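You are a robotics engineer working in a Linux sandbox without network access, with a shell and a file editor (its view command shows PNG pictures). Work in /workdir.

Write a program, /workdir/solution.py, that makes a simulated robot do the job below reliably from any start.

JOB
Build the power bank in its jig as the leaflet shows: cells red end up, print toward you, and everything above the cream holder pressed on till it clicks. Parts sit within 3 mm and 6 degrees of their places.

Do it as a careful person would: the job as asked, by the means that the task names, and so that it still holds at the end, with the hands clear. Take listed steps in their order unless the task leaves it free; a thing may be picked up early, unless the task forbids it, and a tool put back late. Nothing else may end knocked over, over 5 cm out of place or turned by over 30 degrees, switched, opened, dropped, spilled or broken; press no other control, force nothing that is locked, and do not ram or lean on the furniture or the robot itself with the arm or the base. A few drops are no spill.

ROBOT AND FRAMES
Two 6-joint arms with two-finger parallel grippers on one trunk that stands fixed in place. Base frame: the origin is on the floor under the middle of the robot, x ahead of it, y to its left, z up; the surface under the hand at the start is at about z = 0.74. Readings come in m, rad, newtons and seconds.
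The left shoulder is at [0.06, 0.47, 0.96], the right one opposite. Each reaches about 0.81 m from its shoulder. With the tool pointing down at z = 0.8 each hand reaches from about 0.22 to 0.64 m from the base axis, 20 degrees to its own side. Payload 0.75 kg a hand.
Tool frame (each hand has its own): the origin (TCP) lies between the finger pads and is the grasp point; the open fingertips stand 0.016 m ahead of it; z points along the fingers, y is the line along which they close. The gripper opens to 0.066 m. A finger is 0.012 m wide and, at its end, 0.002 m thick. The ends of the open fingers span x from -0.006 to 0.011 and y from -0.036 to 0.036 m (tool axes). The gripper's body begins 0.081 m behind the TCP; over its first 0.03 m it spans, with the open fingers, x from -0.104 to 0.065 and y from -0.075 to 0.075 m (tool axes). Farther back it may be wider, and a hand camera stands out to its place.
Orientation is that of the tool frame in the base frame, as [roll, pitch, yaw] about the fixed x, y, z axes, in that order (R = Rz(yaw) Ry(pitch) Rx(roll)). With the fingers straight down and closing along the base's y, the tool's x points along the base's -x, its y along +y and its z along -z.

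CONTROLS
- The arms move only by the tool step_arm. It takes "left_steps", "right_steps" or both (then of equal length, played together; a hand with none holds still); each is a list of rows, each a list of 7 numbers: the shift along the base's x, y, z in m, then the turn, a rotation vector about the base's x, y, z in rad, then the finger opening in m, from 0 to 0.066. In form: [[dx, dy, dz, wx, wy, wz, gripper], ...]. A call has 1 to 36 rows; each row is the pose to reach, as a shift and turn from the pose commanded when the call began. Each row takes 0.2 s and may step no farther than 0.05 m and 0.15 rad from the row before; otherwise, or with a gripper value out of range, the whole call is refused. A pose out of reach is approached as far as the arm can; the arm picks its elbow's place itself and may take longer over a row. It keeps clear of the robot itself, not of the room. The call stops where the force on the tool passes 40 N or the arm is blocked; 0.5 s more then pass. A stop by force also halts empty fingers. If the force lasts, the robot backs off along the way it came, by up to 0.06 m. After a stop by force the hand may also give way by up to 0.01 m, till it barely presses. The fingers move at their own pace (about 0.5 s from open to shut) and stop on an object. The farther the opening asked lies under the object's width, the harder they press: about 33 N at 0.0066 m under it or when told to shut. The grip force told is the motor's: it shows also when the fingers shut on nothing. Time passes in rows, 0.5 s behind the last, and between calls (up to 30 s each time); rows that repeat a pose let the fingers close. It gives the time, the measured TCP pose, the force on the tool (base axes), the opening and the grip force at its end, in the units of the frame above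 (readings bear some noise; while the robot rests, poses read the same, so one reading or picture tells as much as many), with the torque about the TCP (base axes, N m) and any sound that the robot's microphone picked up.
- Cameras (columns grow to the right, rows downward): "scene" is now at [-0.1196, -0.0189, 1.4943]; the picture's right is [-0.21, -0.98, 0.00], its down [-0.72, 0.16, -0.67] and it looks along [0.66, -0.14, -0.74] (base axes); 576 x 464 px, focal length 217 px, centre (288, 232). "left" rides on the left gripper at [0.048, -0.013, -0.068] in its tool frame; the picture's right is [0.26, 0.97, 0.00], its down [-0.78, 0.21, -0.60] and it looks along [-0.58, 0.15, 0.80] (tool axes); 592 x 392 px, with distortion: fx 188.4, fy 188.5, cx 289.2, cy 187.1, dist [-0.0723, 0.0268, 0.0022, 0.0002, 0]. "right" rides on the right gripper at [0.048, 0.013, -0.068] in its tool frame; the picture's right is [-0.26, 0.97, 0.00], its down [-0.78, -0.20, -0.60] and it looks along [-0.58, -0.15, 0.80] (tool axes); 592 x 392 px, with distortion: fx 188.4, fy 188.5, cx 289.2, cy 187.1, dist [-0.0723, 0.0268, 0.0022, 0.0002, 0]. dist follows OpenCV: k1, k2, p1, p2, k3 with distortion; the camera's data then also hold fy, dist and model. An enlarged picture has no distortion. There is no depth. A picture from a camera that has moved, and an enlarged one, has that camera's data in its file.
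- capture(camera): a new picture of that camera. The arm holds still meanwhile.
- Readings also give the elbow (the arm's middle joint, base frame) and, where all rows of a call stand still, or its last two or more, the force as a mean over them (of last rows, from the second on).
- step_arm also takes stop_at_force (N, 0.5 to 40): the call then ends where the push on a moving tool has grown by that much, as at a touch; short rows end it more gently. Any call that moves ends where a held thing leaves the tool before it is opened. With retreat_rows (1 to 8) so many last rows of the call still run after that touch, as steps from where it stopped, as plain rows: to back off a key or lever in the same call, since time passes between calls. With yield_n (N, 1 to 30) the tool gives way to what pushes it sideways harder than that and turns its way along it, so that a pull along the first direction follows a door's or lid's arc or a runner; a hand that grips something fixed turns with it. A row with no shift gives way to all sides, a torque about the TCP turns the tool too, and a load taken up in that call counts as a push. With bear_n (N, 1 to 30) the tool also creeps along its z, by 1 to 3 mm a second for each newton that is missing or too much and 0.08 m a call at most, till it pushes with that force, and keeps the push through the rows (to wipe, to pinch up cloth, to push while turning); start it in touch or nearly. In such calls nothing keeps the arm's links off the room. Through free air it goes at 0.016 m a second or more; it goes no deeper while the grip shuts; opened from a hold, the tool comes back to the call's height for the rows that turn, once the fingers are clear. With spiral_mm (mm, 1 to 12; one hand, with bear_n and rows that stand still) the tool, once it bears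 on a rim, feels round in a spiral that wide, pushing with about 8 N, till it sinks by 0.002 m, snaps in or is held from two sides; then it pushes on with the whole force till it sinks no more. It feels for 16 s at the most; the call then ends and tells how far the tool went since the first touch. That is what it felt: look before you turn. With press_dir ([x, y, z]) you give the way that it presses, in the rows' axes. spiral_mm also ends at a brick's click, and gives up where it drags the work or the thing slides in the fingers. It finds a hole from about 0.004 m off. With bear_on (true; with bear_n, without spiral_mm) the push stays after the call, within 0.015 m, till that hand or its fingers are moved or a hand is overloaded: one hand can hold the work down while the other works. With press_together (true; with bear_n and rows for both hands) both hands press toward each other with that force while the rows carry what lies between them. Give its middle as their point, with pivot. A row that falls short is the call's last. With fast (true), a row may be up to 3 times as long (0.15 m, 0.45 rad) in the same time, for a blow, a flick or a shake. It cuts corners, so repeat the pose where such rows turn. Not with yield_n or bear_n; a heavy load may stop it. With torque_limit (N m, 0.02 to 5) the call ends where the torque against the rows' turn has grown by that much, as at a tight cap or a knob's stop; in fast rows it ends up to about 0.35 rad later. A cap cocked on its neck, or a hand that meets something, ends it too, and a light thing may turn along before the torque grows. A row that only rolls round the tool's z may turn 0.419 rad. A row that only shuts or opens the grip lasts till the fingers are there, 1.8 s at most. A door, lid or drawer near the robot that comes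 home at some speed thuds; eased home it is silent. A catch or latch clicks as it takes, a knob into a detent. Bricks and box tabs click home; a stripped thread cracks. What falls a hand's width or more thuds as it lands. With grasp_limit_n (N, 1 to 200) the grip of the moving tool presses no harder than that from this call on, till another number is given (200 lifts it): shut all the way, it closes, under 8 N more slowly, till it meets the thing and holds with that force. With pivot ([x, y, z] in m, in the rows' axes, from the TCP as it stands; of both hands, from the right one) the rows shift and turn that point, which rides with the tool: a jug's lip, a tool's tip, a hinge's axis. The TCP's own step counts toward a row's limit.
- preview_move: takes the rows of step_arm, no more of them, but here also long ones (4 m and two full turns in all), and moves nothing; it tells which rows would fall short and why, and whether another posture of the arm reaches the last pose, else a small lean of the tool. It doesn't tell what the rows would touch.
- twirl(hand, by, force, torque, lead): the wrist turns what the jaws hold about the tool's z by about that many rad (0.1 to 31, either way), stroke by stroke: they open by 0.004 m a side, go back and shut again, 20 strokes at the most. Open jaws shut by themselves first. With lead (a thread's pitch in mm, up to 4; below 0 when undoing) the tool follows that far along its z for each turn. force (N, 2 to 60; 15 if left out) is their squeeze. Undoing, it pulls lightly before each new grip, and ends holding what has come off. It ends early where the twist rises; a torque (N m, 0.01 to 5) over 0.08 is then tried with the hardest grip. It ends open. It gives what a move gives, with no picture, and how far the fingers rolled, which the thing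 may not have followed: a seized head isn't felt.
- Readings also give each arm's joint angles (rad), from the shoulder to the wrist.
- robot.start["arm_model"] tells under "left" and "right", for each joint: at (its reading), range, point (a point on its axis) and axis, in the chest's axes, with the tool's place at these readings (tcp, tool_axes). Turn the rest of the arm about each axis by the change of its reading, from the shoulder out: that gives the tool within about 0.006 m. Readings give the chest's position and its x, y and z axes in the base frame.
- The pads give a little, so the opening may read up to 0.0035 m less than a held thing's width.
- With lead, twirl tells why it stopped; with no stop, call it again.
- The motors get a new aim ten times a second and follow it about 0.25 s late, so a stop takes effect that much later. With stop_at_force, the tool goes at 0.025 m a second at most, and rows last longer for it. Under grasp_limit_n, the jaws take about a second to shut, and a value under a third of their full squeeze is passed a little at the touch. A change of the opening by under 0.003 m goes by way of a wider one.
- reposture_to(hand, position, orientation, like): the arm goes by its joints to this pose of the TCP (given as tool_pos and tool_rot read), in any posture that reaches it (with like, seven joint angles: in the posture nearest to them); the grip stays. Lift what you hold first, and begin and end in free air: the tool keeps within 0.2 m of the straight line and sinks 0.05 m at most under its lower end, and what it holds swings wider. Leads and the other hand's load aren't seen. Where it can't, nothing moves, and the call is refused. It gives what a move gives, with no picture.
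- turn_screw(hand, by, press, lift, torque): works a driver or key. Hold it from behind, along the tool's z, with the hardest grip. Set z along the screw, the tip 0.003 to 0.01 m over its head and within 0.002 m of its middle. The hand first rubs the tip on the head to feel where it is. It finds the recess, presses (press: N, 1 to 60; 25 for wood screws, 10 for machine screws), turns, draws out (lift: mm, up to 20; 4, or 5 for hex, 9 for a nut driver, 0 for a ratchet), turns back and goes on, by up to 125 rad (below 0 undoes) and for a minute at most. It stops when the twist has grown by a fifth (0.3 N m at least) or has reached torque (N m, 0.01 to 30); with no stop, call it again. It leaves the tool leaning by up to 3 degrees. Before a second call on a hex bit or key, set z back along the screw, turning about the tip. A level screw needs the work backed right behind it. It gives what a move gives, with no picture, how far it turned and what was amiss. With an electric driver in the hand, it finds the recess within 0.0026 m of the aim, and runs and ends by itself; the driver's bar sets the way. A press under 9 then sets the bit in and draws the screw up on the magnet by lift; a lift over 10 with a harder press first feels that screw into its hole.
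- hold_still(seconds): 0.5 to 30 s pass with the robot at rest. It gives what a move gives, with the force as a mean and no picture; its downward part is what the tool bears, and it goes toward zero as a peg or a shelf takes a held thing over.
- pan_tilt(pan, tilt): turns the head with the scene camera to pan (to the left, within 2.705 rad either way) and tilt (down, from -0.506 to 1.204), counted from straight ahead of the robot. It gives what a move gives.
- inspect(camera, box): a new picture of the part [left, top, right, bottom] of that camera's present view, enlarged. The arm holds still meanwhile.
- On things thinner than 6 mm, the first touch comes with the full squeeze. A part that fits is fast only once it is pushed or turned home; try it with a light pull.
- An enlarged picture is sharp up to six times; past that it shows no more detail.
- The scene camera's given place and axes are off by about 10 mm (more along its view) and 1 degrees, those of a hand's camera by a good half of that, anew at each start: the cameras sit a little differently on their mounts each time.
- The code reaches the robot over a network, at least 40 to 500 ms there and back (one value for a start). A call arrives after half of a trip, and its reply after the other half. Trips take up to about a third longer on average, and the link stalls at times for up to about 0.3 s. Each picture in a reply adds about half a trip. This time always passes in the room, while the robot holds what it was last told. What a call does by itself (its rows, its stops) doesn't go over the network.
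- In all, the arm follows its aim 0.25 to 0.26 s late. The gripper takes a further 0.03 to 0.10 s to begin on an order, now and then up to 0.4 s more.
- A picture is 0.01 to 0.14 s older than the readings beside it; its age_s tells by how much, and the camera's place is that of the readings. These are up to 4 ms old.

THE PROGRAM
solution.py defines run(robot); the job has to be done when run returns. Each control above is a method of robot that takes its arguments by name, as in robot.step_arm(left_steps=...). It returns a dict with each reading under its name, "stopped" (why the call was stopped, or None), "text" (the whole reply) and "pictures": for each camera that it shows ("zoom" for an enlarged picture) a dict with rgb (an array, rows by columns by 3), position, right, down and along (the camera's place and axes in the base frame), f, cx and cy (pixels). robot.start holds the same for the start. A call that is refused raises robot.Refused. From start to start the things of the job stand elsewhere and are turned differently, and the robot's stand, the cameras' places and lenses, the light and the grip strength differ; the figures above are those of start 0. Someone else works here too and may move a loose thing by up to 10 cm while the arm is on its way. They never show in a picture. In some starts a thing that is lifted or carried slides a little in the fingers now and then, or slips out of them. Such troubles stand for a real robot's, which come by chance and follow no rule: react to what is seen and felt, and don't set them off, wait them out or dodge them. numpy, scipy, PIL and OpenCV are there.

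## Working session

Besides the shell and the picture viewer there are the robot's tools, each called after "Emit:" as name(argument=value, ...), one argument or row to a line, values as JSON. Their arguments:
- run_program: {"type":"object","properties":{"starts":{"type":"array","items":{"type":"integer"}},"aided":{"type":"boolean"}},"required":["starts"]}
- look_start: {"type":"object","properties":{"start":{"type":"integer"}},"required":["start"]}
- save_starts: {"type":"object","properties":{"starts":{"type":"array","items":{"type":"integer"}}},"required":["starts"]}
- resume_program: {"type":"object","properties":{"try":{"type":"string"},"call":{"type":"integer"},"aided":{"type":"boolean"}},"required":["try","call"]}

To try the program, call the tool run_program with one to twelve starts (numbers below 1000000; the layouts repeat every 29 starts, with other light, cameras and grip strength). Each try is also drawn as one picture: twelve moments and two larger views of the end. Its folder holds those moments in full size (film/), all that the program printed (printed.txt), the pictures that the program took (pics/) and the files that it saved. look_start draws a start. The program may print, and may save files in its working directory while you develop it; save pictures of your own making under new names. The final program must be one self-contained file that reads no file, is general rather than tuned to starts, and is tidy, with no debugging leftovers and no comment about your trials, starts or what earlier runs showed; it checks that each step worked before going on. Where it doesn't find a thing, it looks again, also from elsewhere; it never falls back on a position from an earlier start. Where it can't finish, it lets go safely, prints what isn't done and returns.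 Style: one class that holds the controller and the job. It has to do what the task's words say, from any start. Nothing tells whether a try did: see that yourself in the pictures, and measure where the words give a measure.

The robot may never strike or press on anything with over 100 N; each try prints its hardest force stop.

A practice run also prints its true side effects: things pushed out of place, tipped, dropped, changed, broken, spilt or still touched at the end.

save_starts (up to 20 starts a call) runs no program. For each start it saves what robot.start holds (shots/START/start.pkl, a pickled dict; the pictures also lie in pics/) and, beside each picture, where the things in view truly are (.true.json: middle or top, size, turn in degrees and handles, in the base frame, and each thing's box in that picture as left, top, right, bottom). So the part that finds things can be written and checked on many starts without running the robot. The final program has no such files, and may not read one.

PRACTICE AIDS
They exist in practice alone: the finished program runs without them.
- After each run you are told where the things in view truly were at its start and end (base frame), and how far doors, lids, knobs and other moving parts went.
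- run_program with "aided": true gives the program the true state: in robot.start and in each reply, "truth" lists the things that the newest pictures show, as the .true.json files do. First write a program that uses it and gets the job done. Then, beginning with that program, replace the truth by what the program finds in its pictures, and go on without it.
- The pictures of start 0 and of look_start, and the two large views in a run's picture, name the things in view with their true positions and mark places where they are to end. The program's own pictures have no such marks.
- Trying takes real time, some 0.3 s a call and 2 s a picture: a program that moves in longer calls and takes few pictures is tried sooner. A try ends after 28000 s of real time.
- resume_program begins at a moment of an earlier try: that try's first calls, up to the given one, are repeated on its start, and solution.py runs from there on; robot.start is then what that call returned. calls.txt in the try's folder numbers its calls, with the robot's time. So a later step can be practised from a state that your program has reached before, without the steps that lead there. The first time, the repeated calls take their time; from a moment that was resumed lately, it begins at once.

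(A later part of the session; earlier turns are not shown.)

Emit:
run_program(
  starts=[493,494,495,496,497,498,499,500,501,502],
  aided=false,
)

```text
start 493: the program ran to its end; ended at 2110 s after 1660 calls; force stops 0; side effects: none; picture: runs/051_start493/film.png
truly, at the start (base frame, m): teal battery cell middle [0.448, 0.295, 0.78], turned 90.0 degrees; teal battery cell middle [0.448, 0.243, 0.78], turned 130.0 degrees; teal battery cell middle [0.448, 0.191, 0.78], turned 170.0 degrees; teal battery cell middle [0.374, 0.164, 0.772], turned 9.0 degrees; teal battery cell middle [0.546, 0.315, 0.78], turned -15.0 degrees; teal battery cell middle [0.513, 0.243, 0.78], turned -70.0 degrees; teal battery cell middle [0.513, 0.191, 0.78], turned -30.0 degrees; teal battery cell middle [0.513, 0.139, 0.78], turned 10.0 degrees; cream cell holder middle [0.653, 0.305, 0.762], turned 123.0 degrees; red contact rail middle [0.599, 0.088, 0.76], turned -146.0 degrees; red contact rail middle [0.41, 0.046, 0.754], turned 97.0 degrees; green charge board middle [0.5, 0.022, 0.76], turned -89.0 degrees; white charge display middle [0.501, -0.138, 0.756], turned 88.0 degrees; grey case shell middle [0.594, -0.244, 0.792], turned 44.0 degrees; black case lid middle [0.376, -0.318, 0.755], turned 83.0 degrees; orange button cap middle [0.453, -0.2, 0.755], turned -141.0 degrees
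truly, at the end (base frame, m): teal battery cell middle [0.644, -0.052, 0.784], turned -25.0 degrees; teal battery cell middle [0.6, -0.027, 0.784], turned -72.0 degrees; teal battery cell middle [0.644, -0.104, 0.784], turned 27.0 degrees; teal battery cell middle [0.644, -0.026, 0.784], turned -18.0 degrees; teal battery cell middle [0.644, -0.078, 0.784], turned -149.0 degrees; teal battery cell middle [0.601, -0.053, 0.784], turned -169.0 degrees; teal battery cell middle [0.601, -0.078, 0.784], turned -145.0 degrees; teal battery cell middle [0.601, -0.104, 0.784], turned -171.0 degrees; cream cell holder middle [0.622, -0.065, 0.812], turned 90.0 degrees; red contact rail middle [0.644, -0.065, 0.816], turned -92.0 degrees; red contact rail middle [0.6, -0.065, 0.816], turned -90.0 degrees; green charge board middle [0.622, -0.065, 0.827], turned -90.0 degrees; white charge display middle [0.622, -0.089, 0.832], turned -89.0 degrees; grey case shell middle [0.622, -0.065, 0.796], turned -90.0 degrees; black case lid middle [0.622, -0.065, 0.845], turned -90.0 degrees; orange button cap middle [0.622, -0.107, 0.841], turned 173.0 degrees
Snag: the cell slipped out of the fingers.
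Snag: the holder slipped out of the fingers.
Snag: the rail is not in its seat.
Snag: the plug is not in its seat.
The plugs lean by 4.0, 3.0 and 3.0 degrees.
Snag: the plugs need another look.
The plugs lean by 0.4, 0.5 and 0.1 degrees.
The power bank is built.

start 494: the program ran to its end; ended at 1654 s after 1255 calls; force stops 0; side effects: none; picture: runs/051_start494/film.png
truly, at the start (base frame, m): teal battery cell middle [0.415, 0.4, 0.772], turned -140.0 degrees; teal battery cell middle [0.448, 0.243, 0.78], turned 130.0 degrees; teal battery cell middle [0.448, 0.191, 0.78], turned 170.0 degrees; teal battery cell middle [0.417, -0.076, 0.78], turned -45.0 degrees; teal battery cell middle [0.527, 0.346, 0.772], turned 31.0 degrees; teal battery cell middle [0.513, 0.243, 0.78], turned -70.0 degrees; teal battery cell middle [0.513, 0.191, 0.78], turned -30.0 degrees; teal battery cell middle [0.553, 0.113, 0.78], turned 40.0 degrees; cream cell holder middle [0.65, 0.296, 0.763], turned -165.0 degrees; red contact rail middle [0.376, 0.223, 0.75], turned 45.0 degrees; red contact rail middle [0.535, 0.025, 0.754], turned -108.0 degrees; green charge board middle [0.407, -0.142, 0.759], turned 176.0 degrees; white charge display middle [0.692, -0.215, 0.756], turned -153.0 degrees; grey case shell middle [0.524, -0.305, 0.792], turned 53.0 degrees; black case lid middle [0.638, -0.45, 0.759], turned -14.0 degrees; orange button cap middle [0.394, -0.314, 0.747], turned 145.0 degrees
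truly, at the end (base frame, m): teal battery cell middle [0.645, -0.079, 0.784], turned 9.0 degrees; teal battery cell middle [0.644, -0.052, 0.784], turned -7.0 degrees; teal battery cell middle [0.645, -0.105, 0.784], turned -26.0 degrees; teal battery cell middle [0.644, -0.027, 0.784], turned -102.0 degrees; teal battery cell middle [0.601, -0.027, 0.784], turned 58.0 degrees; teal battery cell middle [0.6, -0.053, 0.784], turned 179.0 degrees; cream cell holder middle [0.622, -0.066, 0.812], turned -90.0 degrees; red contact rail middle [0.6, -0.066, 0.816], turned 90.0 degrees; red contact rail middle [0.644, -0.066, 0.816], turned -91.0 degrees; green charge board middle [0.622, -0.066, 0.827], turned -91.0 degrees; white charge display middle [0.622, -0.09, 0.832], turned -91.0 degrees; grey case shell middle [0.622, -0.066, 0.796], turned -90.0 degrees; black case lid middle [0.622, -0.066, 0.845], turned -90.0 degrees; orange button cap middle [0.622, -0.107, 0.842], turned -160.0 degrees; white dust plug middle [0.622, -0.049, 0.843], turned 92.0 degrees; white dust plug middle [0.623, -0.029, 0.842], turned -90.0 degrees
Snag: the rail is not where it was.
Snag: the plug is not where it was.
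The plugs lean by 1.3, 0.8 and 0.2 degrees.
The power bank is built.

start 495: the program ran to its end; ended at 1568 s after 1220 calls; force stops 0; side effects: none; picture: runs/051_start495/film.png
truly, at the start (base frame, m): teal battery cell middle [0.338, 0.352, 0.772], turned -177.0 degrees; teal battery cell middle [0.448, 0.243, 0.78], turned 130.0 degrees; teal battery cell middle [0.305, 0.192, 0.772], turned -135.0 degrees; teal battery cell middle [0.351, 0.022, 0.772], turned -81.0 degrees; teal battery cell middle [0.534, 0.376, 0.749], turned -180.0 degrees; teal battery cell middle [0.513, 0.243, 0.78], turned -70.0 degrees; teal battery cell middle [0.513, 0.191, 0.78], turned -30.0 degrees; teal battery cell middle [0.545, 0.142, 0.78], turned -145.0 degrees; cream cell holder middle [0.608, 0.27, 0.763], turned -90.0 degrees; red contact rail middle [0.552, 0.225, 0.754], turned -93.0 degrees; red contact rail middle [0.68, 0.13, 0.754], turned 118.0 degrees; green charge board middle [0.388, -0.068, 0.752], turned -97.0 degrees; white charge display middle [0.509, -0.052, 0.756], turned -120.0 degrees; grey case shell middle [0.579, -0.209, 0.792], turned 39.0 degrees; black case lid middle [0.654, -0.368, 0.759], turned 8.0 degrees; white dust plug middle [0.424, -0.273, 0.758], turned 38.0 degrees
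truly, at the end (base frame, m): teal battery cell middle [0.645, -0.078, 0.784], turned 55.0 degrees; teal battery cell middle [0.601, -0.027, 0.784], turned 89.0 degrees; teal battery cell middle [0.645, -0.053, 0.784], turned 162.0 degrees; teal battery cell middle [0.645, -0.026, 0.784], turned -140.0 degrees; teal battery cell middle [0.601, -0.104, 0.784], turned -39.0 degrees; teal battery cell middle [0.645, -0.105, 0.784], turned 130.0 degrees; cream cell holder middle [0.623, -0.066, 0.812], turned 90.0 degrees; red contact rail middle [0.601, -0.066, 0.816], turned -90.0 degrees; red contact rail middle [0.645, -0.066, 0.816], turned 89.0 degrees; green charge board middle [0.623, -0.066, 0.827], turned -90.0 degrees; white charge display middle [0.623, -0.09, 0.832], turned -90.0 degrees; grey case shell middle [0.623, -0.066, 0.796], turned -89.0 degrees; black case lid middle [0.623, -0.065, 0.847], turned -89.0 degrees; white dust plug middle [0.623, -0.049, 0.844], turned -89.0 degrees; white dust plug middle [0.623, -0.069, 0.844], turned 94.0 degrees; white dust plug middle [0.622, -0.028, 0.844], turned -89.0 degrees
The plugs lean by 6.5, 1.6 and 0.1 degrees.
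Snag: the plugs need another look.
The plugs lean by 0.9, 1.3 and 0.2 degrees.
The power bank is built.

start 496: the program ran to its end; ended at 1930 s after 1300 calls; force stops 0; side effects: none; picture: runs/051_start496/film.png
truly, at the start (base frame, m): teal battery cell middle [0.491, 0.349, 0.772], turned 113.0 degrees; teal battery cell middle [0.448, 0.243, 0.78], turned 130.0 degrees; teal battery cell middle [0.385, 0.272, 0.772], turned 67.0 degrees; teal battery cell middle [0.362, 0.106, 0.772], turned -93.0 degrees; teal battery cell middle [0.549, 0.263, 0.78], turned 97.0 degrees; teal battery cell middle [0.513, 0.243, 0.78], turned -70.0 degrees; teal battery cell middle [0.513, 0.191, 0.78], turned -30.0 degrees; teal battery cell middle [0.534, 0.093, 0.78], turned -49.0 degrees; cream cell holder middle [0.608, 0.27, 0.763], turned -90.0 degrees; red contact rail middle [0.706, -0.143, 0.754], turned -73.0 degrees; red contact rail middle [0.513, -0.003, 0.754], turned 99.0 degrees; green charge board middle [0.384, -0.081, 0.753], turned -179.0 degrees; white charge display middle [0.535, -0.376, 0.756], turned 94.0 degrees; grey case shell middle [0.546, -0.214, 0.792], turned 28.0 degrees; black case lid middle [0.533, -0.494, 0.756], turned -89.0 degrees; orange button cap middle [0.377, -0.17, 0.747], turned -121.0 degrees
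truly, at the end (base frame, m): teal battery cell middle [0.601, -0.027, 0.784], turned 159.0 degrees; teal battery cell middle [0.645, -0.105, 0.784], turned -52.0 degrees; teal battery cell middle [0.644, -0.026, 0.784], turned -138.0 degrees; teal battery cell middle [0.6, -0.053, 0.784], turned -28.0 degrees; teal battery cell middle [0.601, -0.079, 0.784], turned 169.0 degrees; teal battery cell middle [0.601, -0.105, 0.784], turned -111.0 degrees; teal battery cell middle [0.645, -0.053, 0.784], turned -57.0 degrees; cream cell holder middle [0.623, -0.066, 0.812], turned -90.0 degrees; green charge board middle [0.623, -0.066, 0.827], turned -90.0 degrees; white charge display middle [0.623, -0.09, 0.832], turned -90.0 degrees; grey case shell middle [0.623, -0.066, 0.796], turned -89.0 degrees; black case lid middle [0.623, -0.066, 0.845], turned -89.0 degrees; orange button cap middle [0.623, -0.107, 0.842], turned 146.0 degrees; white dust plug middle [0.623, -0.028, 0.842], turned 90.0 degrees; white dust plug middle [0.623, -0.049, 0.843], turned 93.0 degrees; white dust plug middle [0.623, -0.069, 0.843], turned -86.0 degrees
Snag: the rail was hard to take and has been shoved aside.
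Snag: the rail was hard to take and has been shoved aside.
Snag: there is no free way for the left arm.
The plugs lean by 7.5, 2.0 and 0.1 degrees.
Snag: the plugs need another look.
The plugs lean by 0.4, 2.2 and 0.1 degrees.
The power bank is built.

start 497: the program ran to its end; ended at 1699 s after 1228 calls; force stops 0; side effects: none; picture: runs/051_start497/film.png
truly, at the start (base frame, m): teal battery cell middle [0.458, 0.326, 0.78], turned -139.0 degrees; teal battery cell middle [0.448, 0.243, 0.78], turned 130.0 degrees; teal battery cell middle [0.448, 0.191, 0.78], turned 170.0 degrees; teal battery cell middle [0.332, 0.131, 0.772], turned 120.0 degrees; teal battery cell middle [0.546, 0.315, 0.78], turned -75.0 degrees; teal battery cell middle [0.701, 0.275, 0.78], turned 11.0 degrees; teal battery cell middle [0.513, 0.191, 0.78], turned -30.0 degrees; teal battery cell middle [0.559, 0.136, 0.78], turned -28.0 degrees; cream cell holder middle [0.608, 0.27, 0.763], turned -90.0 degrees; red contact rail middle [0.511, 0.002, 0.754], turned 75.0 degrees; red contact rail middle [0.549, -0.014, 0.754], turned 90.0 degrees; green charge board middle [0.364, -0.071, 0.752], turned -98.0 degrees; white charge display middle [0.35, -0.263, 0.748], turned -1.0 degrees; grey case shell middle [0.583, -0.23, 0.792], turned -77.0 degrees; black case lid middle [0.495, -0.388, 0.759], turned -46.0 degrees; white dust plug middle [0.524, -0.113, 0.758], turned -32.0 degrees
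truly, at the end (base frame, m): teal battery cell middle [0.645, -0.025, 0.784], turned 101.0 degrees; teal battery cell middle [0.645, -0.051, 0.784], turned 34.0 degrees; teal battery cell middle [0.646, -0.078, 0.784], turned 46.0 degrees; teal battery cell middle [0.602, -0.103, 0.784], turned 114.0 degrees; teal battery cell middle [0.601, -0.026, 0.784], turned -76.0 degrees; teal battery cell middle [0.602, -0.078, 0.784], turned 158.0 degrees; teal battery cell middle [0.645, -0.104, 0.784], turned -167.0 degrees; teal battery cell middle [0.601, -0.052, 0.784], turned 126.0 degrees; cream cell holder middle [0.623, -0.065, 0.812], turned 90.0 degrees; red contact rail middle [0.601, -0.065, 0.816], turned 90.0 degrees; green charge board middle [0.623, -0.064, 0.827], turned -90.0 degrees; white charge display middle [0.623, -0.088, 0.832], turned -89.0 degrees; grey case shell middle [0.623, -0.064, 0.796], turned -89.0 degrees; black case lid middle [0.623, -0.064, 0.845], turned -89.0 degrees; orange button cap middle [0.623, -0.106, 0.841], turned -33.0 degrees; white dust plug middle [0.623, -0.048, 0.842], turned -89.0 degrees
Snag: the cell slipped out of the fingers.
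The plugs lean by 3.3, 1.9 and 1.2 degrees.
Snag: the plugs need another look.
The plugs lean by 0.2, 1.7 and 1.1 degrees.
The power bank is built.

start 498: the program ran to its end; ended at 2318 s after 1356 calls; force stops 0; side effects: none; picture: runs/051_start498/film.png
truly, at the start (base frame, m): teal battery cell middle [0.474, 0.35, 0.772], turned 130.0 degrees; teal battery cell middle [0.448, 0.243, 0.78], turned 130.0 degrees; teal battery cell middle [0.448, 0.191, 0.78], turned 170.0 degrees; teal battery cell middle [0.362, 0.122, 0.772], turned 93.0 degrees; teal battery cell middle [0.513, 0.295, 0.78], turned -110.0 degrees; teal battery cell middle [0.678, 0.276, 0.78], turned 30.0 degrees; teal battery cell middle [0.549, 0.155, 0.78], turned 148.0 degrees; teal battery cell middle [0.513, 0.139, 0.78], turned 10.0 degrees; cream cell holder middle [0.608, 0.27, 0.763], turned -90.0 degrees; red contact rail middle [0.723, 0.193, 0.754], turned 144.0 degrees; red contact rail middle [0.352, 0.176, 0.75], turned 152.0 degrees; green charge board middle [0.523, -0.039, 0.761], turned -2.0 degrees; white charge display middle [0.362, -0.379, 0.748], turned 66.0 degrees; grey case shell middle [0.556, -0.252, 0.792], turned -1.0 degrees; black case lid middle [0.671, -0.427, 0.759], turned -10.0 degrees; orange button cap middle [0.337, -0.078, 0.747], turned 68.0 degrees
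truly, at the end (base frame, m): teal battery cell middle [0.646, -0.051, 0.784], turned 10.0 degrees; teal battery cell middle [0.646, -0.078, 0.784], turned 17.0 degrees; teal battery cell middle [0.645, -0.103, 0.784], turned 28.0 degrees; teal battery cell middle [0.646, -0.025, 0.784], turned 72.0 degrees; teal battery cell middle [0.601, -0.026, 0.784], turned -75.0 degrees; teal battery cell middle [0.601, -0.104, 0.784], turned 164.0 degrees; cream cell holder middle [0.624, -0.065, 0.812], turned 90.0 degrees; red contact rail middle [0.646, -0.064, 0.816], turned 90.0 degrees; red contact rail middle [0.602, -0.064, 0.816], turned 90.0 degrees; green charge board middle [0.624, -0.064, 0.827], turned -91.0 degrees; white charge display middle [0.623, -0.088, 0.832], turned -89.0 degrees; grey case shell middle [0.624, -0.064, 0.796], turned -90.0 degrees; black case lid middle [0.624, -0.064, 0.845], turned -90.0 degrees; orange button cap middle [0.623, -0.106, 0.842], turned -63.0 degrees; white dust plug middle [0.624, -0.027, 0.843], turned 89.0 degrees; white dust plug middle [0.624, -0.047, 0.842], turned 92.0 degrees
Snag: the button is not where it was.
The plugs lean by 0.6, 4.3 and 2.2 degrees.
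Snag: the plugs need another look.
The plugs lean by 0.8, 0.4 and 1.9 degrees.
The power bank is built.

start 499: the program ran to its end; ended at 1775 s after 1337 calls; force stops 0; side effects: none; picture: runs/051_start499/film.png
truly, at the start (base frame, m): teal battery cell middle [0.582, 0.378, 0.772], turned 7.0 degrees; teal battery cell middle [0.448, 0.243, 0.78], turned 130.0 degrees; teal battery cell middle [0.448, 0.191, 0.78], turned 170.0 degrees; teal battery cell middle [0.329, 0.13, 0.772], turned -180.0 degrees; teal battery cell middle [0.694, 0.284, 0.78], turned 103.0 degrees; teal battery cell middle [0.513, 0.243, 0.78], turned -70.0 degrees; teal battery cell middle [0.513, 0.191, 0.78], turned -30.0 degrees; teal battery cell middle [0.556, 0.123, 0.78], turned -125.0 degrees; cream cell holder middle [0.608, 0.27, 0.763], turned -90.0 degrees; red contact rail middle [0.509, -0.099, 0.754], turned -68.0 degrees; red contact rail middle [0.616, 0.032, 0.754], turned 9.0 degrees; green charge board middle [0.375, 0.034, 0.752], turned 101.0 degrees; white charge display middle [0.517, -0.23, 0.756], turned -14.0 degrees; grey case shell middle [0.636, -0.186, 0.792], turned -173.0 degrees; black case lid middle [0.49, -0.493, 0.757], turned -62.0 degrees; orange button cap middle [0.302, -0.177, 0.747], turned 102.0 degrees
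truly, at the end (base frame, m): teal battery cell middle [0.645, -0.105, 0.784], turned -169.0 degrees; teal battery cell middle [0.646, -0.052, 0.784], turned -10.0 degrees; teal battery cell middle [0.645, -0.079, 0.784], turned 35.0 degrees; teal battery cell middle [0.646, -0.026, 0.784], turned 127.0 degrees; teal battery cell middle [0.602, -0.053, 0.784], turned 53.0 degrees; teal battery cell middle [0.602, -0.027, 0.784], turned -18.0 degrees; teal battery cell middle [0.602, -0.105, 0.784], turned 56.0 degrees; teal battery cell middle [0.602, -0.079, 0.784], turned 20.0 degrees; cream cell holder middle [0.624, -0.066, 0.812], turned 90.0 degrees; red contact rail middle [0.602, -0.066, 0.816], turned -90.0 degrees; green charge board middle [0.624, -0.066, 0.827], turned -91.0 degrees; white charge display middle [0.623, -0.09, 0.832], turned -90.0 degrees; grey case shell middle [0.624, -0.066, 0.796], turned -90.0 degrees; black case lid middle [0.624, -0.066, 0.845], turned -90.0 degrees; orange button cap middle [0.623, -0.107, 0.842], turned 9.0 degrees; white dust plug middle [0.624, -0.049, 0.843], turned 90.0 degrees
Snag: the cell slipped out of the fingers.
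Snag: the cell slipped out of the fingers.
Snag: the cell slipped out of the fingers.
Snag: the rail was hard to take and has been shoved aside.
The plugs lean by 1.7, 2.1 and 2.7 degrees.
Snag: the plugs need another look.
The plugs lean by 1.6, 1.7 and 0.3 degrees.
The power bank is built.

start 500: the program ran to its end; ended at 2039 s after 1201 calls; force stops 0; side effects: none; picture: runs/051_start500/film.png
truly, at the start (base frame, m): teal battery cell middle [0.411, 0.348, 0.772], turned -6.0 degrees; teal battery cell middle [0.448, 0.243, 0.78], turned 130.0 degrees; teal battery cell middle [0.448, 0.191, 0.78], turned 170.0 degrees; teal battery cell middle [0.396, 0.124, 0.772], turned 116.0 degrees; teal battery cell middle [0.513, 0.295, 0.78], turned -110.0 degrees; teal battery cell middle [0.675, 0.261, 0.78], turned 55.0 degrees; teal battery cell middle [0.513, 0.191, 0.78], turned -30.0 degrees; teal battery cell middle [0.513, 0.139, 0.78], turned 10.0 degrees; cream cell holder middle [0.608, 0.27, 0.763], turned -90.0 degrees; red contact rail middle [0.416, 0.043, 0.754], turned 72.0 degrees; red contact rail middle [0.597, 0.36, 0.75], turned -9.0 degrees; green charge board middle [0.498, 0.017, 0.76], turned -90.0 degrees; white charge display middle [0.524, -0.144, 0.756], turned 14.0 degrees; grey case shell middle [0.628, -0.235, 0.792], turned -90.0 degrees; black case lid middle [0.48, -0.345, 0.759], turned 155.0 degrees; orange button cap middle [0.505, -0.104, 0.755], turned 153.0 degrees
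truly, at the end (base frame, m): teal battery cell middle [0.645, -0.052, 0.784], turned -124.0 degrees; teal battery cell middle [0.601, -0.026, 0.784], turned -18.0 degrees; teal battery cell middle [0.645, -0.104, 0.784], turned 10.0 degrees; teal battery cell middle [0.645, -0.026, 0.784], turned 78.0 degrees; teal battery cell middle [0.645, -0.078, 0.784], turned 123.0 degrees; teal battery cell middle [0.601, -0.104, 0.784], turned -171.0 degrees; teal battery cell middle [0.601, -0.079, 0.784], turned -123.0 degrees; teal battery cell middle [0.601, -0.052, 0.784], turned -158.0 degrees; cream cell holder middle [0.623, -0.065, 0.812], turned 90.0 degrees; red contact rail middle [0.601, -0.065, 0.816], turned -90.0 degrees; red contact rail middle [0.645, -0.065, 0.816], turned -91.0 degrees; green charge board middle [0.623, -0.065, 0.827], turned -89.0 degrees; white charge display middle [0.623, -0.089, 0.832], turned -90.0 degrees; grey case shell middle [0.623, -0.065, 0.796], turned -90.0 degrees; black case lid middle [0.623, -0.065, 0.845], turned -90.0 degrees; orange button cap middle [0.624, -0.107, 0.841], turned -167.0 degrees
The plugs lean by 5.5, 4.1 and 4.8 degrees.
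Snag: the plugs need another look.
The plugs lean by 1.1, 0.3 and 0.0 degrees.
The power bank is built.

start 501: the program ran to its end; ended at 1861 s after 1354 calls; force stops 0; side effects: none; picture: runs/051_start501/film.png
truly, at the start (base frame, m): teal battery cell middle [0.462, 0.325, 0.78], turned -146.0 degrees; teal battery cell middle [0.375, 0.272, 0.749], turned 90.0 degrees; teal battery cell middle [0.358, 0.191, 0.772], turned 56.0 degrees; teal battery cell middle [0.388, 0.123, 0.772], turned 136.0 degrees; teal battery cell middle [0.672, 0.295, 0.78], turned -104.0 degrees; teal battery cell middle [0.513, 0.243, 0.78], turned -70.0 degrees; teal battery cell middle [0.669, 0.171, 0.78], turned 128.0 degrees; teal battery cell middle [0.513, 0.139, 0.78], turned 10.0 degrees; cream cell holder middle [0.608, 0.27, 0.763], turned -90.0 degrees; red contact rail middle [0.37, 0.03, 0.75], turned 102.0 degrees; red contact rail middle [0.513, 0.051, 0.754], turned -72.0 degrees; green charge board middle [0.387, -0.092, 0.751], turned -70.0 degrees; white charge display middle [0.603, -0.284, 0.756], turned 105.0 degrees; grey case shell middle [0.371, -0.269, 0.788], turned -84.0 degrees; black case lid middle [0.547, -0.496, 0.756], turned 132.0 degrees; white dust plug middle [0.303, -0.404, 0.75], turned 76.0 degrees
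truly, at the end (base frame, m): teal battery cell middle [0.601, -0.027, 0.784], turned -109.0 degrees; teal battery cell middle [0.646, -0.077, 0.784], turned 172.0 degrees; teal battery cell middle [0.646, -0.052, 0.784], turned 46.0 degrees; teal battery cell middle [0.645, -0.026, 0.784], turned 157.0 degrees; teal battery cell middle [0.602, -0.079, 0.784], turned 47.0 degrees; teal battery cell middle [0.646, -0.104, 0.784], turned 64.0 degrees; teal battery cell middle [0.601, -0.104, 0.784], turned -68.0 degrees; teal battery cell middle [0.602, -0.052, 0.784], turned 165.0 degrees; cream cell holder middle [0.623, -0.065, 0.812], turned 90.0 degrees; red contact rail middle [0.601, -0.065, 0.816], turned 90.0 degrees; red contact rail middle [0.645, -0.065, 0.816], turned -91.0 degrees; green charge board middle [0.623, -0.065, 0.827], turned -90.0 degrees; white charge display middle [0.623, -0.089, 0.832], turned -90.0 degrees; grey case shell middle [0.623, -0.065, 0.796], turned -90.0 degrees; black case lid middle [0.623, -0.065, 0.845], turned -90.0 degrees; orange button cap middle [0.623, -0.107, 0.842], turned 73.0 degrees
Snag: the plug does not enter its seat.
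The plugs lean by 5.6, 0.4 and 6.0 degrees.
Snag: the plugs need another look.
The plugs lean by 0.9, 0.7 and 0.1 degrees.
The power bank is built.

start 502: the program ran to its end; ended at 2789 s after 1863 calls; force stops 0; side effects: none; picture: runs/051_start502/film.png
truly, at the start (base frame, m): teal battery cell middle [0.425, 0.482, 0.772], turned -153.0 degrees; teal battery cell middle [0.448, 0.343, 0.78], turned 130.0 degrees; teal battery cell middle [0.312, 0.25, 0.772], turned -66.0 degrees; teal battery cell middle [0.284, 0.134, 0.772], turned -3.0 degrees; teal battery cell middle [0.593, 0.485, 0.749], turned -176.0 degrees; teal battery cell middle [0.554, 0.37, 0.78], turned -101.0 degrees; teal battery cell middle [0.562, 0.248, 0.78], turned -6.0 degrees; teal battery cell middle [0.548, 0.213, 0.78], turned -95.0 degrees; cream cell holder middle [0.693, 0.417, 0.756], turned -115.0 degrees; red contact rail middle [0.487, 0.465, 0.756], turned 81.0 degrees; red contact rail middle [0.656, 0.287, 0.754], turned -178.0 degrees; green charge board middle [0.355, 0.115, 0.752], turned 77.0 degrees; grey case shell middle [0.552, -0.144, 0.792], turned -37.0 degrees; black case lid middle [0.55, -0.4, 0.756], turned 13.0 degrees; orange button cap middle [0.452, -0.053, 0.755], turned -84.0 degrees; white dust plug middle [0.325, -0.31, 0.75], turned -172.0 degrees
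truly, at the end (base frame, m): teal battery cell middle [0.602, 0.048, 0.784], turned -121.0 degrees; teal battery cell middle [0.645, -0.004, 0.784], turned 147.0 degrees; teal battery cell middle [0.646, 0.022, 0.784], turned 3.0 degrees; teal battery cell middle [0.602, -0.004, 0.784], turned 44.0 degrees; teal battery cell middle [0.602, 0.074, 0.784], turned 77.0 degrees; teal battery cell middle [0.602, 0.021, 0.784], turned 154.0 degrees; teal battery cell middle [0.646, 0.073, 0.784], turned -112.0 degrees; teal battery cell middle [0.646, 0.048, 0.784], turned -164.0 degrees; cream cell holder middle [0.624, 0.034, 0.812], turned -90.0 degrees; red contact rail middle [0.295, -0.024, 0.75], turned -97.0 degrees; red contact rail middle [0.602, 0.035, 0.816], turned 91.0 degrees; green charge board middle [0.355, 0.115, 0.752], turned 77.0 degrees; grey case shell middle [0.552, -0.144, 0.792], turned -37.0 degrees; black case lid middle [0.55, -0.4, 0.756], turned 13.0 degrees; orange button cap middle [0.452, -0.053, 0.755], turned -84.0 degrees; white dust plug middle [0.325, -0.31, 0.75], turned -172.0 degrees
Snag: the cell does not enter its seat.
Snag: the rail does not get into a fit grasp.
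Snag: the rail does not get into a fit grasp.
Snag: the rail does not get into a fit grasp.
Snag: the rail does not get into a fit grasp.
Snag: the rail does not get into a fit grasp.
Snag: the rail does not get into a fit grasp.
Snag: the rail does not get into a fit grasp.
Snag: there is no place to set down the rail.
Snag: there is no place to set down the rail.
Snag: there is no place to set down the rail.
Snag: the rail does not get into a fit grasp.
Snag: the rail does not get into a fit grasp.
Snag: there is no free way for the right arm.
Not done: no rail, board, display, shell, lid, button, plug, plug, plug in place.
```

```bash
cd /workdir; cmp solution.py dev/solution_051.py && echo same; timeout 40 python3 /tmp/m.py 051; ls -la pics/a.png dev/pics/a.png 2>/dev/null; for s in 493 494 495 496 497 498 499 500 501 502; do echo -n "$s clicks: "; grep -ci click runs/051_start$s/calls.txt; done; cat /tmp/m.py | head -20
```

```text
same
-rw-r--r-- 1 agent agent 1480122 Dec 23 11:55 pics/a.png
493 clicks: 0
494 clicks: 0
495 clicks: 0
496 clicks: 0
497 clicks: 0
498 clicks: 0
499 clicks: 0
500 clicks: 0
501 clicks: 0
502 clicks: 0
import glob,cv2,numpy as np,sys
ims=[]
for d in sorted(glob.glob('/workdir/runs/%s_*'%sys.argv[1])):
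    fs=sorted(glob.glob(d+'/pics/*zoom*.png')+glob.glob(d+'/pics/*zoom*.jpg'),key=lambda f:int(f.split('/')[-1].split('_')[0]))
    im=cv2.imread(fs[-1]); h,w=im.shape[:2]; s=420/max(h,w); im=cv2.resize(im,None,fx=s,fy=s,interpolation=cv2.INTER_AREA)
    c=np.zeros((330,420,3),np.uint8); c[:im.shape[0],:im.shape[1]]=im[:330]
    cv2.putText(c,d[-3:]+' '+fs[-1].split('/')[-1],(4,18),0,0.6,(0,255,255),2); ims.append(c)
while len(ims)%4: ims.append(ims[0]*0)
cv2.imwrite('/workdir/pics/a.png',np.vstack([np.hstack(ims[i:i+4]) for i in range(0,len(ims),4)]))
```

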